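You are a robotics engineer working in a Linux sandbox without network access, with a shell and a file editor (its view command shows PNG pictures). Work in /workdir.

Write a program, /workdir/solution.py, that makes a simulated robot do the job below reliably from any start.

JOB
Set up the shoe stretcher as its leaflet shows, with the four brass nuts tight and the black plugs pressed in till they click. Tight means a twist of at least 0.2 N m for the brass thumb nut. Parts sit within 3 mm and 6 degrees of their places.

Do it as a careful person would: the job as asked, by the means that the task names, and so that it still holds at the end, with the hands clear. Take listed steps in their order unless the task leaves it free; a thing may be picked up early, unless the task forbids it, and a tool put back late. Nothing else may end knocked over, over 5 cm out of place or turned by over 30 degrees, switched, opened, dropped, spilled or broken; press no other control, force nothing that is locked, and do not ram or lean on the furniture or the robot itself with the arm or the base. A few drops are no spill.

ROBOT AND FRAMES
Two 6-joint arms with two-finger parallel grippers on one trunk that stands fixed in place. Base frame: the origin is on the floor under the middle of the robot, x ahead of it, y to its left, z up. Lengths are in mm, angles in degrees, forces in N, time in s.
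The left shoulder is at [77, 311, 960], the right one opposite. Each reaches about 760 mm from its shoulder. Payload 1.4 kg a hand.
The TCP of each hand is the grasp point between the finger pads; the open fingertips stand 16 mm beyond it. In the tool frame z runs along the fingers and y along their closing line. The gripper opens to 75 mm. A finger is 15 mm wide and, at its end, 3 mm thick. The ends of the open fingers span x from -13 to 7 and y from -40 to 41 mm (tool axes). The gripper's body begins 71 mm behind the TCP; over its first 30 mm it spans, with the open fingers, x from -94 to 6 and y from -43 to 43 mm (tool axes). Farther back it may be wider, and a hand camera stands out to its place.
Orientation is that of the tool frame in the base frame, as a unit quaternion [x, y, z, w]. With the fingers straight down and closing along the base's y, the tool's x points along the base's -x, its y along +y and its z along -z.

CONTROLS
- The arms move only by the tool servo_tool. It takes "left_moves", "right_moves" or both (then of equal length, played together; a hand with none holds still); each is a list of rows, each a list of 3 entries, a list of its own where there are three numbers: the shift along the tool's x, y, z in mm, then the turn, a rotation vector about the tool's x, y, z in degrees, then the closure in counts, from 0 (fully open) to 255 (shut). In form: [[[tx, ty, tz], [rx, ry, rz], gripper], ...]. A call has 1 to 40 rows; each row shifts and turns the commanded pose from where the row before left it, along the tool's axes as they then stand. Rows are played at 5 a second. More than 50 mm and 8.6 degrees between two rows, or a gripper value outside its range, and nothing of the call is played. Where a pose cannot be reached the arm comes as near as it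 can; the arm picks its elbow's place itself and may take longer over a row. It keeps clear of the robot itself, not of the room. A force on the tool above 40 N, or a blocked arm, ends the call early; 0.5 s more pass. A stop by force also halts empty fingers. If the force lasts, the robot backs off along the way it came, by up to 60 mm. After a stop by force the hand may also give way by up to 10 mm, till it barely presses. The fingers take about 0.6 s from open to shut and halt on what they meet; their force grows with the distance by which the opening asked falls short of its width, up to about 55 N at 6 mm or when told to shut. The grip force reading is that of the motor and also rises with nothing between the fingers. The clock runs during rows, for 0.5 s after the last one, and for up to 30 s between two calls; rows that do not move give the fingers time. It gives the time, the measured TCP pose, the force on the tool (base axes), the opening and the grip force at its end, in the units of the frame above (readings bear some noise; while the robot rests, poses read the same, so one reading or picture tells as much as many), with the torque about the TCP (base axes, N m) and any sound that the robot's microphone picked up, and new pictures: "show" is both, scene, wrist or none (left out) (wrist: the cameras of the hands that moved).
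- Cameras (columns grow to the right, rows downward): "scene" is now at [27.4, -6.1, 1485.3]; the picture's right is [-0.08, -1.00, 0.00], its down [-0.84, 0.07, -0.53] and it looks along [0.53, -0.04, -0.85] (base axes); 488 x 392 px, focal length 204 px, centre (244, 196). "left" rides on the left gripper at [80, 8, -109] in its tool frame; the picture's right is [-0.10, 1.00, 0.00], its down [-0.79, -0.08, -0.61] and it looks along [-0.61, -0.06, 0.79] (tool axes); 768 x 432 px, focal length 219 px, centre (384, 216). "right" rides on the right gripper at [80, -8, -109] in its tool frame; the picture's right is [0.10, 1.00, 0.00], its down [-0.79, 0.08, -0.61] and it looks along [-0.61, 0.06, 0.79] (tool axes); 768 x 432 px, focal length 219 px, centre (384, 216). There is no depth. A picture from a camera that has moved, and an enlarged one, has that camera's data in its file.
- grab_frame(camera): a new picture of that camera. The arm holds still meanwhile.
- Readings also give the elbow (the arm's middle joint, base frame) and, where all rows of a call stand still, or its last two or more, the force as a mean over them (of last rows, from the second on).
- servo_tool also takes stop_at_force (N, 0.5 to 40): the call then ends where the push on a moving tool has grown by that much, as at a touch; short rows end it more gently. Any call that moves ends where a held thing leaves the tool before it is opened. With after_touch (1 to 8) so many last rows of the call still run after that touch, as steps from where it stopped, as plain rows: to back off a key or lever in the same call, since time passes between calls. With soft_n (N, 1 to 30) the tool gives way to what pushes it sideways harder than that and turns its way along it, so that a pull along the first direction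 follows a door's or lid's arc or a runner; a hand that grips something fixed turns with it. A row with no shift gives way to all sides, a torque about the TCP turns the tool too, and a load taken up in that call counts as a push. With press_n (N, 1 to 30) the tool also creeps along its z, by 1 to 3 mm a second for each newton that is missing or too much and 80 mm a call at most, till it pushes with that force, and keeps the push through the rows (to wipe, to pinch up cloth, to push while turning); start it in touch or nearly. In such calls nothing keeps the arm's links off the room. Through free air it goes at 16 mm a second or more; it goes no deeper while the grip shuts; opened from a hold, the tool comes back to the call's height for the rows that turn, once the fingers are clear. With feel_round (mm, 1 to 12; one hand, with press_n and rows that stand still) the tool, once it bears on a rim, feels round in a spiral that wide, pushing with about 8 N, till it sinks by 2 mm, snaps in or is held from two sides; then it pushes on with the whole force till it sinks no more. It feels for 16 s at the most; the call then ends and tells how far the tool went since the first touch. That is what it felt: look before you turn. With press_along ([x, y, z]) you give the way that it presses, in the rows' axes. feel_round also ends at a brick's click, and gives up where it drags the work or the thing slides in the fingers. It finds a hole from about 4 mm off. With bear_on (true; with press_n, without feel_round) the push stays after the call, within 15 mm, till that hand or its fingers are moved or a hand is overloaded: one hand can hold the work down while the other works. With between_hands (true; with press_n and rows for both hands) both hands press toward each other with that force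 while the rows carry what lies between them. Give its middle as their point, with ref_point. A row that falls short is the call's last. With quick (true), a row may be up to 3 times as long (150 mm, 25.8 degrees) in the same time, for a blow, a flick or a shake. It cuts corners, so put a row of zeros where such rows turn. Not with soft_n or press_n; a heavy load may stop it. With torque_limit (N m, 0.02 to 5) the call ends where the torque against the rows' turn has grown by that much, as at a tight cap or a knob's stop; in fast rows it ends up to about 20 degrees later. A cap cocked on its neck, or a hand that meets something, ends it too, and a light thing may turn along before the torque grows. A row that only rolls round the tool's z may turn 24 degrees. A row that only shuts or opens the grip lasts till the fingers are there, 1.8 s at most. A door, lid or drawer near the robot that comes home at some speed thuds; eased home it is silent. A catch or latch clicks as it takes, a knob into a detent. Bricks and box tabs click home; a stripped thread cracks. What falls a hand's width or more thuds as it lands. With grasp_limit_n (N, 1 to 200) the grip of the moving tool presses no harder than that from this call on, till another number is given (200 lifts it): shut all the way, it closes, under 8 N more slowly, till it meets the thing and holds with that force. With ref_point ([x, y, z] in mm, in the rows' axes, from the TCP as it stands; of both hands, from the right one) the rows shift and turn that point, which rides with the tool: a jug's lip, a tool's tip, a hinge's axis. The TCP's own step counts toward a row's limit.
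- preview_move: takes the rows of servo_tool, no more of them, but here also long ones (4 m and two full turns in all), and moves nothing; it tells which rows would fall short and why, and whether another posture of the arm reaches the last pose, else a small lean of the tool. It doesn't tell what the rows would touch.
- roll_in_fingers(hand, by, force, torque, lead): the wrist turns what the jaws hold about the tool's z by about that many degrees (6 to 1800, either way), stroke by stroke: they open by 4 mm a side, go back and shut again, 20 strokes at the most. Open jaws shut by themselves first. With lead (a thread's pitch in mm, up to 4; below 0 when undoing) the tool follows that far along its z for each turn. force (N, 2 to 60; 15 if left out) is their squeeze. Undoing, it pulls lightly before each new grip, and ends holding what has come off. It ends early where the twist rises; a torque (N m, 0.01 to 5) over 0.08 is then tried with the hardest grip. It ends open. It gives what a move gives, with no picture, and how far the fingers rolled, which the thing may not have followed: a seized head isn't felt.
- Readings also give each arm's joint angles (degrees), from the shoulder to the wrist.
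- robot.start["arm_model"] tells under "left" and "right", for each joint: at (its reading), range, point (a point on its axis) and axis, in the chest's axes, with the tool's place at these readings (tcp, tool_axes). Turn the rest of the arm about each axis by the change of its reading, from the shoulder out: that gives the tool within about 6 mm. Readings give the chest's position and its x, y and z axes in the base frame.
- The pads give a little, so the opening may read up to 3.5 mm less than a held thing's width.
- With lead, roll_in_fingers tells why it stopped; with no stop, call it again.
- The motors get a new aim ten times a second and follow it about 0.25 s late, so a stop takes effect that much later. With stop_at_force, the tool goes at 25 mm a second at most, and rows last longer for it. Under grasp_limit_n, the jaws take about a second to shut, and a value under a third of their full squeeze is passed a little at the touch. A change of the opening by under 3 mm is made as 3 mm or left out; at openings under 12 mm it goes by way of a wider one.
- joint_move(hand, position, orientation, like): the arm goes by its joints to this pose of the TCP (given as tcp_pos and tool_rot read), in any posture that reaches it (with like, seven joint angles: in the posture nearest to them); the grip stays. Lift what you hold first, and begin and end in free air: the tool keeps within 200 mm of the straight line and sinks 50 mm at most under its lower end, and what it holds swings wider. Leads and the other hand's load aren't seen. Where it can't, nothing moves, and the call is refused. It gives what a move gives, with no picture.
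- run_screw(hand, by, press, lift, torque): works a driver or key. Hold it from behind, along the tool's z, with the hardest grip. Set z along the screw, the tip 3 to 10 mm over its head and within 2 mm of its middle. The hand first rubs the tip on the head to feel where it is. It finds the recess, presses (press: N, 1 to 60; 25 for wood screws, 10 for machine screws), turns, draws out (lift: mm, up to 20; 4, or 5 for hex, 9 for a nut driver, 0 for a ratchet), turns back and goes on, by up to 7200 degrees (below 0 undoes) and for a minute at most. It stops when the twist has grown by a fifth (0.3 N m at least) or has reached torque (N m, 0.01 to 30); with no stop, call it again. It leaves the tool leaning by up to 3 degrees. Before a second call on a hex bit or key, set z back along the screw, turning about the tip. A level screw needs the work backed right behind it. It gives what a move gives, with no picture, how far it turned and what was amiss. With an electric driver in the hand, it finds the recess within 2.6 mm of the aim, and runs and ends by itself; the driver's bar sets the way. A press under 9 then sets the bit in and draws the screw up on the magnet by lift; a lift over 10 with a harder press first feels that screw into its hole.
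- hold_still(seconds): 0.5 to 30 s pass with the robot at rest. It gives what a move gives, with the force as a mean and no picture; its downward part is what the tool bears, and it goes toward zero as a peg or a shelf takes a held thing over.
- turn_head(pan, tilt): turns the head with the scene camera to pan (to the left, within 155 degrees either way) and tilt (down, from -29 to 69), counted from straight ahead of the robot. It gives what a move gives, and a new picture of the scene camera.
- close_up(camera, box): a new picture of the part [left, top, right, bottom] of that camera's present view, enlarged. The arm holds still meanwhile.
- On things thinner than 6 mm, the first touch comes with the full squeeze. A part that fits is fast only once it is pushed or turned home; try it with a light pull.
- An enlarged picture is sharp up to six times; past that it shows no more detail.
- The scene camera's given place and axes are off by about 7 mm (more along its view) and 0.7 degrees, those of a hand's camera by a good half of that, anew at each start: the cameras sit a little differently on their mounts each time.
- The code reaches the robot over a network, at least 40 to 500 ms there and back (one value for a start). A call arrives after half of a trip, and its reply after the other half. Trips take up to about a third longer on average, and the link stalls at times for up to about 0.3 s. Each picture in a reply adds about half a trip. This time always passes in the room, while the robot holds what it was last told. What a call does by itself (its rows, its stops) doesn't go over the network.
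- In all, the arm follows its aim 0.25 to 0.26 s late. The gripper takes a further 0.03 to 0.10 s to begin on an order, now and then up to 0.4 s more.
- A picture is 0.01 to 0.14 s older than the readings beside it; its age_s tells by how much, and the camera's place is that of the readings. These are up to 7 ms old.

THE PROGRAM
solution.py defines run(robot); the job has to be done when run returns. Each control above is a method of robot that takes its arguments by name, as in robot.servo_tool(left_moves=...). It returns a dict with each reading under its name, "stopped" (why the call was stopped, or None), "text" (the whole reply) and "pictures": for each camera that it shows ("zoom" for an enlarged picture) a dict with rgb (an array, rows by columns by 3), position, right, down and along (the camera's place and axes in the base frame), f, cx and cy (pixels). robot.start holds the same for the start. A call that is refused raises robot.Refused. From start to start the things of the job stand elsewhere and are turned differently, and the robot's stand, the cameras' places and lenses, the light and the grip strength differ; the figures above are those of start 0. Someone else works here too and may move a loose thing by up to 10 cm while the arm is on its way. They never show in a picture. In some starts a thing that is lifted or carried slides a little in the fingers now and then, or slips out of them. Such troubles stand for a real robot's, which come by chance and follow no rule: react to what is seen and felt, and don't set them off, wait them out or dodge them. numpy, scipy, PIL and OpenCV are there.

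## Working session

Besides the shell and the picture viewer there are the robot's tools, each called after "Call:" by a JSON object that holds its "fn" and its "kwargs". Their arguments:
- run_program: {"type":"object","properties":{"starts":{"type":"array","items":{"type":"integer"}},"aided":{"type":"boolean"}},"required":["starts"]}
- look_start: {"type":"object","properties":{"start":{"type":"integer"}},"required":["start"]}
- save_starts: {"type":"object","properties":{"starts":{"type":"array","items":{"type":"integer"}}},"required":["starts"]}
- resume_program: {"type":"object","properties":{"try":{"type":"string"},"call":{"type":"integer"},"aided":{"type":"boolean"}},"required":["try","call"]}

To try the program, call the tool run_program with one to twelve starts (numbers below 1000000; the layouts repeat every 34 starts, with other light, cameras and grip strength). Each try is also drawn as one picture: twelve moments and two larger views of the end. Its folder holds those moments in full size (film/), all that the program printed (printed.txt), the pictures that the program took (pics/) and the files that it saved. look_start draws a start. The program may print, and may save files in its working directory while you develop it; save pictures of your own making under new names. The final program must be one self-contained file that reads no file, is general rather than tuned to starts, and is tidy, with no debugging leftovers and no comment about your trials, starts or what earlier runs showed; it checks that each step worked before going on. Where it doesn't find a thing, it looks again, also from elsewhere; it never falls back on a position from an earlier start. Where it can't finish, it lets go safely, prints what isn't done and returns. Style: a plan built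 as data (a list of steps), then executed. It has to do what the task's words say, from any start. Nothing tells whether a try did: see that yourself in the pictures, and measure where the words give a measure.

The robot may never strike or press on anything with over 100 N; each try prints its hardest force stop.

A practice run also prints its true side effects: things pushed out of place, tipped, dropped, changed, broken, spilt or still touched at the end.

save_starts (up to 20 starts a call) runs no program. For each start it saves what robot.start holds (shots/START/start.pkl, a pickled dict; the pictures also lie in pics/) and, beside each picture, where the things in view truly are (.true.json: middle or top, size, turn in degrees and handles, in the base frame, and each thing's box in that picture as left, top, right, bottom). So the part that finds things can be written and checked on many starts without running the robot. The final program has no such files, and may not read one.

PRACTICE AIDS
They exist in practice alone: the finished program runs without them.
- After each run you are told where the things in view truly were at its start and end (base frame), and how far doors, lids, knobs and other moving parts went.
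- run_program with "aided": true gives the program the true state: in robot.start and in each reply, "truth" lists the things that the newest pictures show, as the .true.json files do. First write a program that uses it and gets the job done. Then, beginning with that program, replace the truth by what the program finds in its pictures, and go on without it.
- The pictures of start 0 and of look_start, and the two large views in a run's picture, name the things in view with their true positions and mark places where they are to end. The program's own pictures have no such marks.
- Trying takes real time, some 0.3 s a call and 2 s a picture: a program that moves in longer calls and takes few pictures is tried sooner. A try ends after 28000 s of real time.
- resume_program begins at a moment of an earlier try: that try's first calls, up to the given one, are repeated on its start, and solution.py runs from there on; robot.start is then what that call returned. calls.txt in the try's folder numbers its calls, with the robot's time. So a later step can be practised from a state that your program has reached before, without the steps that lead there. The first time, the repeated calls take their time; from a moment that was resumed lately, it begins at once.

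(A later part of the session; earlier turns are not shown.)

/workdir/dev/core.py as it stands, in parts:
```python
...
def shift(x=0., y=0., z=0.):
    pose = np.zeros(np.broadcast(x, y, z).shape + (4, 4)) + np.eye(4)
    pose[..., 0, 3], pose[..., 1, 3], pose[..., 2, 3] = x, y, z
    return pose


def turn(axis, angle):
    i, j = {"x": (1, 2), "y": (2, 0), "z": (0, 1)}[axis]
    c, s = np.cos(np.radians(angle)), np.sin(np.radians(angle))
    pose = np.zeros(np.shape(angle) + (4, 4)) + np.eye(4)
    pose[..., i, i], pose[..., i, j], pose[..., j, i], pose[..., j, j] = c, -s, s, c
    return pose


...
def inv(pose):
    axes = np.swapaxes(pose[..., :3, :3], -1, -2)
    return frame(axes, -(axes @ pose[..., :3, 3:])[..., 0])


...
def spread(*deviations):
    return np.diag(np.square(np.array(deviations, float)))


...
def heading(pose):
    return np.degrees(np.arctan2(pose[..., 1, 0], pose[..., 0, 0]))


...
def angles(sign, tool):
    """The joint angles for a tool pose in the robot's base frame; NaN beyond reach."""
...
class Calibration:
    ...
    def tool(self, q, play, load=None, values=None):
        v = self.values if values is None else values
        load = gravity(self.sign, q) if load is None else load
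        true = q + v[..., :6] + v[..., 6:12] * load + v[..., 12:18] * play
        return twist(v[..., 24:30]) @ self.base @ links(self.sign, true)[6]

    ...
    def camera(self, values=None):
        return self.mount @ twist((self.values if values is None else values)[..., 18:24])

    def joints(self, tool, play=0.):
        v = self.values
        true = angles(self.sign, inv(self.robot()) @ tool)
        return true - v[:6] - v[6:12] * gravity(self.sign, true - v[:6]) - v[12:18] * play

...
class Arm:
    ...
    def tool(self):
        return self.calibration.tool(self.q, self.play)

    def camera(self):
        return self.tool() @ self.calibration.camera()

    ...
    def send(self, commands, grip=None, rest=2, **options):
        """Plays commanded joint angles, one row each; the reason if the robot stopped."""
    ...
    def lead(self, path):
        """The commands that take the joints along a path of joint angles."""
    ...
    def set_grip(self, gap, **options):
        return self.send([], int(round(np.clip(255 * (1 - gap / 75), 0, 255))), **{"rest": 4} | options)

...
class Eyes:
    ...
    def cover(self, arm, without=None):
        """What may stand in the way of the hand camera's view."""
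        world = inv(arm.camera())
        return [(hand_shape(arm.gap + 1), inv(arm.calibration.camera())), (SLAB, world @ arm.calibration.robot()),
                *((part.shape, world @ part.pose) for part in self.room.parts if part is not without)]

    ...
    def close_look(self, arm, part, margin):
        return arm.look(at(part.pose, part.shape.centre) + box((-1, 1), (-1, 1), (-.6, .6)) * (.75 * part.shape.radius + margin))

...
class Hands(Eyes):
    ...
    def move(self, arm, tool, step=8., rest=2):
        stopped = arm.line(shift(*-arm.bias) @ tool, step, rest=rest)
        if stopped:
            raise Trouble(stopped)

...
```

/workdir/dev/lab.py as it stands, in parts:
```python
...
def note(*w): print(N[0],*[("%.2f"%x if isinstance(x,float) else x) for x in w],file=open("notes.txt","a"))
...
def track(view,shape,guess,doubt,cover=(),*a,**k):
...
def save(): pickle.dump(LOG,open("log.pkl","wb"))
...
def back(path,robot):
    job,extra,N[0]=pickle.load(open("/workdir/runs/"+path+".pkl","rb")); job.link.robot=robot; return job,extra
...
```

Call:
{"fn": "resume_program", "kwargs": {"try": "044_start16", "call": 685}}

```text
start 16: the program ran to its end; ended at 2218 s after 125 calls; force stops 0; side effects: none; picture: runs/046_start16/film.png
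truly, at the start (base frame, mm): left outer toe half middle [494.0, 294.0, 753.0], turned -90.0 degrees; left inner toe half middle [496.0, 222.0, 753.0], turned -86.0 degrees; spreader wedge middle [447.0, 383.0, 753.0], turned 84.0 degrees; instep block middle [598.0, 413.0, 750.0], turned -41.0 degrees; heel riser middle [357.0, 250.0, 746.0], turned -80.0 degrees; heel block middle [255.0, 223.0, 757.0], turned 77.0 degrees; right outer toe half middle [419.0, -256.0, 753.0], turned -100.0 degrees; right inner toe half middle [513.0, -151.0, 753.0], turned -98.0 degrees; spreader wedge middle [538.0, -294.0, 753.0], turned 67.0 degrees; instep block middle [645.0, -247.0, 750.0], turned 172.0 degrees; heel riser middle [352.0, -147.0, 746.0], turned -61.0 degrees; heel block middle [277.0, -246.0, 757.0], turned 104.0 degrees; pressure plug middle [273.0, 330.0, 749.0], turned 180.0 degrees; pressure plug middle [257.0, 104.0, 749.0], turned 61.0 degrees; brass thumb nut middle [459.0, 436.0, 747.0], turned -89.0 degrees; brass thumb nut middle [236.0, 444.0, 747.0], turned -143.0 degrees
truly, at the end (base frame, mm): left outer toe half middle [478.0, 121.0, 771.0], turned -90.0 degrees; left inner toe half middle [481.0, 72.0, 771.0], turned -90.0 degrees; instep block middle [430.0, 96.0, 794.0], turned -91.0 degrees; heel riser middle [326.0, 96.0, 764.0], turned -92.0 degrees; heel block middle [325.0, 97.0, 787.0], turned -90.0 degrees; right outer toe half middle [478.0, -61.0, 771.0], turned -90.0 degrees; right inner toe half middle [480.0, -13.0, 771.0], turned -90.0 degrees; instep block middle [430.0, -36.0, 794.0], turned -91.0 degrees; heel riser middle [326.0, -36.0, 764.0], turned -90.0 degrees; heel block middle [326.0, -36.0, 787.0], turned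 -90.0 degrees; pressure plug middle [488.0, 70.0, 786.0], turned 92.0 degrees; brass thumb nut middle [416.0, 96.0, 811.0], turned -23.0 degrees; pressure plug middle [481.0, 125.0, 786.0], turned 148.0 degrees; pressure plug middle [487.0, -10.0, 786.0], turned -91.0 degrees; brass thumb nut middle [237.0, -53.0, 747.0], turned -49.0 degrees; brass thumb nut middle [430.0, -362.0, 747.0], turned -101.0 degrees
```

```bash
cd /workdir/runs/046_start16 && grep -v CHECK notes.txt; cat printed.txt
```

```text
688 [inf inf inf inf inf inf inf inf inf inf inf inf inf 2.2 0.8 0.4 0.3 0.3 0.3 0.3 0.4 0.3 0.3 0.3 0.3 0.3 0.3 0.3 0.3 0.3 0.3 0.3 0.3 0.4 0.3 0.3 0.3 0.3 0.3 0.4 0.4 0.3 1.6 inf inf inf inf inf inf]
688 [  82.5   75.    67.5   60.    52.5   45.    37.5   30.    22.5   15.     7.5    0.    -7.5  -15.   -22.5  -30.   -37.5  -45.   -52.5  -60.   -67.5  -75.   -82.5  -90.   -97.5 -105.  -112.5 -120.  -127.5 -135. ]
690 sink [-2.3  0.1  1.1] [0. 0. 0.]
692 sink [-0.9  0.1  0.3] [-0.2 -1.3  0.6]
693 nut 0.96 0.85 0.04 9.08
694 shut [-0.4 -5.9 22.5] F [-1.5 -0.8  3.8] T [ 4. -4.  7.] lag [-0.5  1.5  0.9 -0.9  1.1 -0.2] 26.60
695 turned 0 [ 2.8  3.2 20.7] F [-6.5  2.7  1.4] T [-11.   4.   8.] lag [-0.1  1.9 -0.6  1.3  0.9 -1.2] 26.60
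697 back [ 0.2 -0.6 21.5] F [-6.2  4.4 -0.3] T [  3. -10. -11.] lag [-0.1  1.7 -1.4  1.6 -1.2  1. ] 37.40
698 nut 0.95 -0.05 0.39 8.18
699 shut [ 0.2 -0.6 21.4] F [-5.9  4.1  0. ] T [  4. -18. -11.] lag [-0.1  1.1 -0.5  0.7 -1.   0.9] 26.20
700 turned 1 [ 1.3  2.  19.6] F [-7.1  2.2  0.8] T [-4.  7. 12.] lag [-0.1  1.6 -0.4  1.   1.5 -1.2] 26.20
702 back [ 1.2 -1.2 22.8] F [-5.8  4.2  0.4] T [  0. -10. -10.] lag [-0.1  1.6 -0.8  1.2 -1.1  0.9] 38.10
703 shut [ 0.2 -1.  22.6] F [-6.6  4.7 -0. ] T [ -6. -20.  -7.] lag [-0.1  1.2 -0.3  0.3 -0.9  0.8] 26.20
704 turned 2 [ 1.5  1.8 21.1] F [-7.3  2.2  1.8] T [-7.  0. 11.] lag [-0.1  1.7 -0.2  0.7  1.4 -1.2] 25.90
706 back [ 1.  -1.2 22.3] F [-6.3  4.5 -0.3] T [  3. -11.  -6.] lag [ 0.   1.3 -0.6  0.9 -0.9  1.1] 38.10
707 nut 0.99 -0.14 0.40 6.55
708 shut [-0.2 -1.2 22.6] F [-4.9  3.7  0. ] T [  0. -10.  -6.] lag [-0.1  1.3 -0.5  0.6 -0.8  0.8] 25.50
709 turned 3 [ 0.9  1.4 21.1] F [-7.1  2.6  1.6] T [ 1.  8. 11.] lag [-0.1  1.6 -0.1  0.5  1.7 -1.3] 25.90
711 back [ 1.7 -1.2 24. ] F [-6.4  4.7  0.2] T [  0. -14.  -7.] lag [ 0.   1.4 -0.3  0.7 -1.1  1.1] 37.80
712 shut [ 0.1 -0.9 24.1] F [-5.3  4.   0.3] T [ -3. -11.  -8.] lag [-0.1  1.4 -0.3  0.2 -0.8  0.8] 25.90
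713 turned 4 [ 1.4  1.8 22.6] F [-6.8  1.9  1.7] T [ 0.  5. 10.] lag [-0.   1.5  0.4 -0.1  1.7 -1.2] 25.50
715 back [ 1.9 -1.1 23.6] F [-6.2  4.2  0. ] T [ 2. -7. -9.] lag [-0.   1.6 -0.7  1.1 -1.2  1. ] 37.80
716 nut 0.95 0.15 0.59 5.17
717 shut [ 0.3 -0.7 23.4] F [-6.   4.2  0.2] T [  0. -21.  -9.] lag [-0.1  1.1  0.   0.  -0.9  0.9] 26.20
718 turned 5 [ 1.3  1.8 21.6] F [-6.5  2.2  1.1] T [-3.  2. 10.] lag [-0.1  1.7 -0.1  0.5  1.5 -1. ] 25.90
720 back [ 2.5 -2.1 24.2] F [-6.1  4.5 -0.3] T [ 4. -9. -9.] lag [-0.   1.3 -0.1  0.7 -1.   1.1] 37.80
721 shut [ 0.3 -1.2 24.2] F [-4.8  3.2  0.6] T [ -2. -11. -11.] lag [-0.1  1.3 -0.1  0.1 -0.8  1. ] 26.20
722 turned 6 [ 1.5  2.  22.4] F [-7.4  2.6  1.8] T [-9.  0. 13.] lag [-0.1  1.7  0.   0.3  1.5 -1. ] 26.20
724 back [ 2.1 -2.  24.3] F [-6.5  4.6 -0.2] T [  4. -10.  -9.] lag [ 0.   1.4 -0.1  0.7 -0.9  1.4] 38.10
725 nut 1.00 -0.04 0.52 3.89
726 shut [ 0.3 -0.8 24.2] F [-5.2  3.8  0.5] T [  0. -10.  -5.] lag [ 0.   1.3 -0.1  0.1 -0.7  1.1] 26.20
727 turned 7 [ 1.4  2.2 22.4] F [-6.7  2.4  0.9] T [-5.  3. 10.] lag [-0.   1.8 -0.1  0.4  1.6 -1.1] 26.20
729 back [ 1.9 -1.4 23.9] F [-6.6  4.4  0. ] T [  3. -13.  -6.] lag [ 0.1  1.4 -0.3  0.8 -0.8  1.2] 38.50
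730 shut [ 0.4 -0.9 24. ] F [-6.   4.  -0.1] T [ -1. -15. -12.] lag [ 0.   1.4 -0.2  0.3 -0.7  1.1] 26.20
731 turned 8 [ 1.4  2.3 22. ] F [-7.2  2.5  1.6] T [-5.  4. 16.] lag [-0.   1.7 -0.1  0.4  1.6 -1. ] 26.20
733 back [ 3.  -1.2 24.5] F [-6.3  4.5 -0.1] T [ -1. -13.  -7.] lag [ 0.1  1.3  0.1  0.5 -1.1  1.2] 38.10
734 nut 1.00 0.08 0.66 1.99
735 shut [ 0.2 -0.1 24.7] F [-5.9  4.1  0.2] T [ -6. -19.  -7.] lag [ 0.   1.2  0.1 -0.3 -0.8  1. ] 25.50
736 turned 9 [ 1.2  1.7 23. ] F [-7.4  2.4  1.2] T [-5. 10. 15.] lag [-0.1  1.7  0.2  0.1  1.7 -1.3] 25.50
738 back [ 2.8 -1.3 24.2] F [-6.5  4.4 -0.1] T [ 5. -9. -5.] lag [ 0.1  1.1  0.2  0.3 -0.9  1. ] 37.40
739 shut [ 0.8 -0.1 24. ] F [-4.1  3.   0.6] T [ 0. -6. -5.] lag [ 0.1  0.9  0.5 -0.5 -0.7  0.9] 25.90
740 turned 10 [ 2.7  3.1 20.7] F [-7.   2.6  0.1] T [-11.  -5.  17.] lag [ 0.1  1.2  0.5  0.1  1.4 -1.3] 26.20
742 back [ 3.2 -0.7 25.1] F [-6.6  4.9  0.1] T [ 2. -8. -7.] lag [ 0.2  1.6 -0.2  0.7 -1.   1.2] 38.10
743 nut 0.96 -0.11 0.26 0.91
744 shut [ 0.3  0.2 25.2] F [-6.8  5.2  0.2] T [ -5. -13.  -5.] lag [ 0.1  1.2  0.3 -0.6 -0.7  0.9] 25.90
745    ! servo_tool stopped in row 15 (left hand): the held thing left the tool; the commanded pose is now the measured one
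747 turned 11 [13.7 -4.4 28.5] F [-0.5 -0.3  0. ] T [-1.  1.  1.] lag [-0.  -0.1  0.1 -0.1 -0.1 -0. ] 0.00
750 back [-0.4 -0.5 21.4] F [-6.4  4.8  0.1] T [ 3. -8. -6.] lag [-0.1  1.8 -1.6  1.6 -1.3  1. ] 38.10
751 shut [-0.6 -1.2 21.1] F [-5.9  4.   0.2] T [ -1. -22.  -5.] lag [-0.1  1.3 -0.9  1.  -1.1  0.9] 25.90
752 turned 12 [ 2.1  2.7 19.4] F [-7.2  2.9  1. ] T [-8. -2. 18.] lag [-0.   1.6 -0.5  1.2  1.4 -1.5] 26.20
754 back [-0.1 -0.5 21.7] F [-6.5  4.7  0.4] T [  0. -10.  -9.] lag [-0.   1.5 -1.1  1.2 -1.   1.1] 38.10
755 nut 0.98 0.28 0.70 1.27
756 shut [-0.  -0.5 21.8] F [-5.6  4.   0.1] T [ -1. -24.  -6.] lag [-0.   1.5 -1.1  1.2 -1.   1. ] 25.90
757 turned 13 [ 2.2  2.8 19.4] F [-6.7  2.5  1.7] T [-12.  -3.  20.] lag [-0.   1.9 -0.9  1.7  1.4 -1.9] 26.20
759 back [ 0.1  0.  22.2] F [-6.6  4.2 -0. ] T [  4. -12.  -9.] lag [-0.1  1.6 -1.1  1.1 -1.3  1.2] 38.10
760 shut [-0.1  0.3 22.6] F [-6.1  4.4 -0.1] T [ -6. -18.  -8.] lag [-0.   1.6 -1.   0.8 -1.3  0.7] 25.50
761    ! servo_tool stopped in row 20 (left hand): the held thing left the tool; the commanded pose is now the measured one
763 turned 14 [ 10.  -11.4  26.3] F [ 0.5  0.6 -0.2] T [ 0. -1.  0.] lag [-0.1 -0.1  0.1 -0.  -0.   0.1] 0.00
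766 back [ 0.6 -2.3 21.8] F [-6.   4.2 -0.1] T [  3. -13.  -6.] lag [-0.1  1.2 -0.6  1.  -1.   1.1] 38.10
767 nut 1.00 -0.25 0.38 1.53
768 shut [-0.4 -2.2 21.8] F [-4.7  3.   0.4] T [  7. -17.  -3.] lag [-0.1  1.2 -0.5  0.7 -0.8  0.8] 25.50
769 turned 15 [ 2.4  2.9 19.7] F [-7.2  2.3  1.4] T [-11.  -1.  21.] lag [ 0.1  1.6 -0.4  1.2  1.5 -1.8] 26.20
771 back [ 0.4 -0.1 21.7] F [-6.7  4.8  0.3] T [  5. -11.  -7.] lag [-0.   1.4 -0.9  1.1 -1.2  1.1] 38.10
772 shut [-0.1  0.3 21.8] F [-5.2  4.1 -0. ] T [  1. -18.  -7.] lag [-0.   1.4 -0.9  0.8 -1.2  0.7] 25.50
773    ! servo_tool stopped in row 20 (left hand): the held thing left the tool; the commanded pose is now the measured one
775 turned 16 [  9.6 -11.6  26.4] F [-0.3  0.2 -0.3] T [0. 3. 0.] lag [-0.   0.   0.   0.1  0.1 -0.1] 0.00
778 back [ 0.6 -0.3 21.4] F [-6.4  4.4  0.2] T [  3. -12.  -6.] lag [-0.   1.3 -0.8  1.  -1.2  1. ] 38.10
779 nut 0.97 -0.15 0.47 1.44
780 shut [ 0.  -0.2 21.3] F [-5.3  4.   0.1] T [  0. -21.  -7.] lag [ 0.   1.2 -0.7  0.8 -1.1  0.9] 25.50
781    ! servo_tool stopped in row 16 (left hand): the held thing left the tool; the commanded pose is now the measured one
783 turned 17 [13.7 -6.3 26.2] F [1.4 0.  0.6] T [5. 4. 1.] lag [-0.1 -0.1  0.1  0.  -0.2  0.1] 0.00
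786 back [-1.4 -1.7 21.1] F [-6.5  4.2 -0.1] T [ 5. -8. -7.] lag [ 0.   1.6 -1.3  1.3 -0.9  1.1] 38.10
787 shut [-0.9 -2.  20.9] F [-5.8  4.  -0.1] T [ -1. -18.  -8.] lag [ 0.   1.5 -1.2  1.3 -0.9  0.8] 25.50
788 turned 18 [ 2.1  2.7 19.5] F [-6.9  2.3  1.1] T [-12.  -4.  21.] lag [ 0.   1.9 -0.9  1.7  1.5 -1.8] 26.20
790 back [-0.3 -0.1 21. ] F [-6.8  4.5  0.1] T [  1. -13.  -6.] lag [ 0.   1.4 -1.1  1.1 -1.   1. ] 38.10
791 nut 1.00 0.06 0.81 1.39
792 shut [-0.2 -0.2 21.1] F [-4.   2.9  0.2] T [  1. -18.  -8.] lag [ 0.   1.4 -1.1  1.1 -0.9  0.9] 25.50
793    ! servo_tool stopped in row 20 (left hand): the held thing left the tool; the commanded pose is now the measured one
795 turned 19 [  9.7 -11.8  26. ] F [ 0.5 -0.6 -0.2] T [ 0. -2.  1.] lag [-0.  -0.1  0.2 -0.1  0.1 -0. ] 0.00
798 back [-0.1  0.  20.5] F [-6.1  4.5 -0. ] T [  6.  -6. -10.] lag [-0.1  1.4 -1.2  1.4 -1.1  0.9] 38.10
799 shut [-0.1  0.1 20.5] F [-4.8  3.6  0.2] T [ -4. -22. -10.] lag [-0.1  1.4 -1.2  1.3 -1.1  0.8] 25.50
800 turned 20 [ 1.8  2.5 19.6] F [-6.9  2.2  1.5] T [-9.  0. 20.] lag [-0.   1.9 -1.   1.7  1.5 -1.9] 26.20
802 back [-0.3 -0.3 21.2] F [-6.1  4.2  0. ] T [ 1. -9. -8.] lag [-0.1  1.5 -1.2  1.3 -1.2  1.1] 38.10
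803 nut 1.00 -0.23 0.66 1.44
804 shut [-0.2 -0.3 21.2] F [-5.3  3.7  0.3] T [ -1. -21.  -6.] lag [-0.1  1.5 -1.2  1.2 -1.1  0.8] 25.50
805    ! servo_tool stopped in row 16 (left hand): the held thing left the tool; the commanded pose is now the measured one
807 turned 21 [13.6 -5.7 27. ] F [ 1.3 -0.9 -0.2] T [ 2.  4. -1.] lag [-0.   0.  -0.   0.1 -0.1 -0. ] 0.00
810 back [-1.  -2.  20.5] F [-6.3  4.6 -0. ] T [  1. -14.  -7.] lag [-0.1  1.5 -1.4  1.6 -1.1  1.3] 38.10
```

```bash
cd /workdir
grep CHECK runs/046_start16/notes.txt | head -12 | tail -4; cat > solution.py <<'E'
import sys; sys.path.insert(0,"/workdir/dev")
from lab import *
def run(robot):
  try:
    J,(C,tools,a,p)=back("046_start16/ck/k10",robot); OV["dump"]=()
    def st(*w): note(*w,(inv(C)@a.tool())[:3,3],heading(a.tool()),"F",a.force,"T",a.torque*100,"lag",angles(a.sign,a.command)-a.q,a.gap,LOG[-1]["left_finger_force"])
    def see():
        f=track(J.close_look(a,p,8),p.shape,inv(a.camera())@p.pose,spread(1,1,2,.5,.5,.01),J.cover(a,p)[:1],(4,2.5,1.5,1)); P=inv(C)@a.camera()@f.pose
        note("nut",f.share,"%.2f %.2f %.2f"%tuple(P[:3,3])); p.pose=shift(z=P[2,3])@C
    g=turn("z",-82.5)@inv(C)@tools[0]
    J.move(a,shift(z=-1)@tools[0]); a.send(a.lead(a.calibration.joints(shift(z=-1)@tools[1:5])))
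    a.set_grip(0,rest=7,grasp_limit_n=200); st("shut")
    for hd in np.arange(52.5-4,-40,-4):
        path=a.calibration.joints(C@turn("z",np.array([hd+2,hd]))@shift(z=-1)@g)
        a.send(a.lead(path),rest=2); st("turned",hd)
    a.set_grip(38,rest=3); see()
  except Exception: traceback.print_exc(file=sys.stdout)
  save()
E
```

```text
734 CHECKPOINT k8
738 CHECKPOINT k9
743 CHECKPOINT k10
750 CHECKPOINT k11
```

Call:
{"fn": "resume_program", "kwargs": {"try": "046_start16", "call": 743}}

```text
start 16: the program ran to its end; ended at 2020 s after 28 calls; force stops 0; side effects: none; picture: runs/047_start16/film.png
truly, at the start (base frame, mm): left outer toe half middle [494.0, 294.0, 753.0], turned -90.0 degrees; left inner toe half middle [496.0, 222.0, 753.0], turned -86.0 degrees; spreader wedge middle [447.0, 383.0, 753.0], turned 84.0 degrees; instep block middle [598.0, 413.0, 750.0], turned -41.0 degrees; heel riser middle [357.0, 250.0, 746.0], turned -80.0 degrees; heel block middle [255.0, 223.0, 757.0], turned 77.0 degrees; right outer toe half middle [419.0, -256.0, 753.0], turned -100.0 degrees; right inner toe half middle [513.0, -151.0, 753.0], turned -98.0 degrees; spreader wedge middle [538.0, -294.0, 753.0], turned 67.0 degrees; instep block middle [645.0, -247.0, 750.0], turned 172.0 degrees; heel riser middle [352.0, -147.0, 746.0], turned -61.0 degrees; heel block middle [277.0, -246.0, 757.0], turned 104.0 degrees; pressure plug middle [273.0, 330.0, 749.0], turned 180.0 degrees; pressure plug middle [257.0, 104.0, 749.0], turned 61.0 degrees; brass thumb nut middle [459.0, 436.0, 747.0], turned -89.0 degrees; brass thumb nut middle [236.0, 444.0, 747.0], turned -143.0 degrees
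truly, at the end (base frame, mm): left outer toe half middle [478.0, 121.0, 771.0], turned -90.0 degrees; left inner toe half middle [481.0, 72.0, 771.0], turned -90.0 degrees; spreader wedge middle [425.0, 96.0, 771.0], turned -92.0 degrees; instep block middle [430.0, 96.0, 794.0], turned -92.0 degrees; heel riser middle [326.0, 96.0, 764.0], turned -92.0 degrees; heel block middle [325.0, 97.0, 787.0], turned -90.0 degrees; right outer toe half middle [478.0, -61.0, 771.0], turned -90.0 degrees; right inner toe half middle [480.0, -13.0, 771.0], turned -90.0 degrees; instep block middle [430.0, -36.0, 794.0], turned -91.0 degrees; heel riser middle [326.0, -36.0, 764.0], turned -90.0 degrees; heel block middle [326.0, -36.0, 787.0], turned -90.0 degrees; pressure plug middle [488.0, 70.0, 786.0], turned 92.0 degrees; brass thumb nut middle [416.0, 96.0, 811.0], turned -50.0 degrees; pressure plug middle [481.0, 125.0, 786.0], turned 148.0 degrees; pressure plug middle [487.0, -10.0, 786.0], turned -91.0 degrees; brass thumb nut middle [237.0, -53.0, 747.0], turned -49.0 degrees
```

```bash
cd /workdir/runs/047_start16 && grep -v CHECK notes.txt; cat printed.txt
```

```text
746 shut [-0.2 -2.6 25.6] -126.88 F [ 5.7 -3.  -0.1] T [-21.   0.  12.] lag [ 0.6 -1.9  1.6 -2.   1.1 -0.8] 25.20 53.20
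747 turned 48.50 [-0.9 -2.1 25.5] -129.64 F [ 6.7 -4.8 -0. ] T [10. 10. 35.] lag [ 0.5 -2.   1.8 -2.4  0.  -2.2] 25.20 52.90
748 turned 44.50 [-1.1 -2.  25.5] -133.05 F [ 6.4 -4.5 -0.1] T [21. 20. 41.] lag [ 0.5 -2.   1.9 -2.6 -1.  -2.8] 25.20 53.50
749 turned 40.50 [-1.2 -1.8 25.5] -136.99 F [ 6.3 -5.5 -0.3] T [30. 19. 44.] lag [ 0.4 -1.9  1.6 -2.3 -1.2 -2.9] 25.20 53.40
750 turned 36.50 [-1.7 -2.3 25.3] -140.76 F [ 5.8 -5.8  0.1] T [18. -1. 57.] lag [ 0.5 -2.   1.7 -2.4 -1.3 -3.2] 25.20 53.50
751 turned 32.50 [-1.6 -1.6 25.4] -144.29 F [ 5.7 -6.1  0.1] T [36.  5. 69.] lag [ 0.1 -1.9  1.7 -2.5 -1.4 -3.6] 25.20 52.60
752 turned 28.50 [-1.8 -1.5 25.3] -147.45 F [ 5.  -5.6 -0.2] T [24. -3. 82.] lag [ 0.1 -2.   1.7 -2.6 -1.5 -4.4] 25.20 52.90
753 turned 24.50 [-2.  -1.8 25.4] -150.63 F [ 4.8 -5.1  0. ] T [ 8. -2. 89.] lag [ 0.  -2.   1.9 -2.9 -1.7 -5.3] 25.20 52.60
754 turned 20.50 [-2.1 -1.3 25.4] -154.27 F [ 4.1 -5.6  0.2] T [19.  2. 99.] lag [ 0.1 -2.1  2.1 -3.1 -1.7 -5.6] 25.20 52.80
755 turned 16.50 [-2.7 -1.5 25.3] -158.50 F [ 4.4 -5.   0. ] T [12.  3. 95.] lag [ 0.1 -2.1  2.1 -3.1 -1.6 -5.5] 25.50 53.10
756 turned 12.50 [-3.5 -1.4 25.1] -163.42 F [ 4.2 -5.1 -0.2] T [13.  3. 77.] lag [ 0.  -2.2  2.3 -3.3 -1.4 -4.6] 25.90 52.60
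757 turned 8.50 [-2.9 -1.  25.4] -167.71 F [ 4.8 -4.5 -0.1] T [ 6.  3. 70.] lag [-0.  -2.   1.9 -2.6 -1.7 -4.3] 25.90 53.10
758 turned 4.50 [-2.6 -0.9 25.3] -172.37 F [ 5.3 -4.5  0.1] T [ 9.  3. 64.] lag [-0.2 -2.   1.9 -2.5 -2.  -3.8] 25.50 52.30
759 turned 0.50 [-2.7 -0.4 25.1] -177.11 F [ 4.8 -5.   0.2] T [11.  5. 47.] lag [-0.1 -2.   1.9 -2.3 -1.7 -3. ] 25.20 53.00
760 turned -3.50 [-1.8 -0.3 25.2] 178.73 F [ 5.1 -5.  -0.3] T [13.  3. 50.] lag [-0.1 -2.   1.9 -2.1 -1.8 -2.8] 24.80 53.10
761 turned -7.50 [-2.2 -0.1 25.1] 176.41 F [ 4.9 -5.5  0. ] T [25.  1. 78.] lag [-0.1 -2.1  2.  -2.4 -2.1 -4.4] 25.20 53.20
762 turned -11.50 [-2.5 -0.  25.2] 173.93 F [ 4.8 -5.6 -0.2] T [16.  4. 95.] lag [-0.1 -2.   2.  -2.5 -2.2 -5.8] 25.20 53.20
763 turned -15.50 [-3.2  0.4 25.3] 170.41 F [ 4.3 -5.3 -0.3] T [ 17.   6. 102.] lag [-0.1 -1.8  1.6 -2.2 -2.2 -6.2] 25.50 53.10
764 turned -19.50 [-3.8  1.1 25.3] 165.72 F [ 4.2 -5.  -0.1] T [26.  5. 92.] lag [-0.1 -1.8  1.7 -2.5 -2.  -5.6] 25.50 53.10
765 turned -23.50 [-4.4  1.5 24.8] 161.09 F [ 1.  -3.1  4.1] T [12. -7. 88.] lag [-0.1 -0.4  1.9 -2.7 -1.9 -5. ] 25.50 53.70
766 turned -27.50 [-5.   2.3 25.3] 156.11 F [ 3.8 -4.7 -0.1] T [18.  1. 68.] lag [-0.1 -1.8  1.7 -2.7 -1.7 -4.1] 25.50 53.40
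767 turned -31.50 [-5.3  2.7 24.4] 151.62 F [-2.2 -1.3  7.3] T [ 11. -18.  62.] lag [-0.3  1.2  1.7 -2.8 -1.9 -3.8] 25.50 52.70
768 turned -35.50 [-5.   3.6 25.6] 146.69 F [ 2.3 -3.   0.1] T [  7. -10.  44.] lag [-0.2 -1.7  1.6 -2.9 -1.6 -2.8] 25.20 52.90
769 turned -39.50 [-5.6  4.4 24.6] 143.98 F [-6.3  0.2  3.4] T [ 19. -25.  71.] lag [-0.2  1.4 -0.  -0.6 -2.  -4. ] 24.80 52.90
771 nut 0.98 0.04 -0.27 1.20
```

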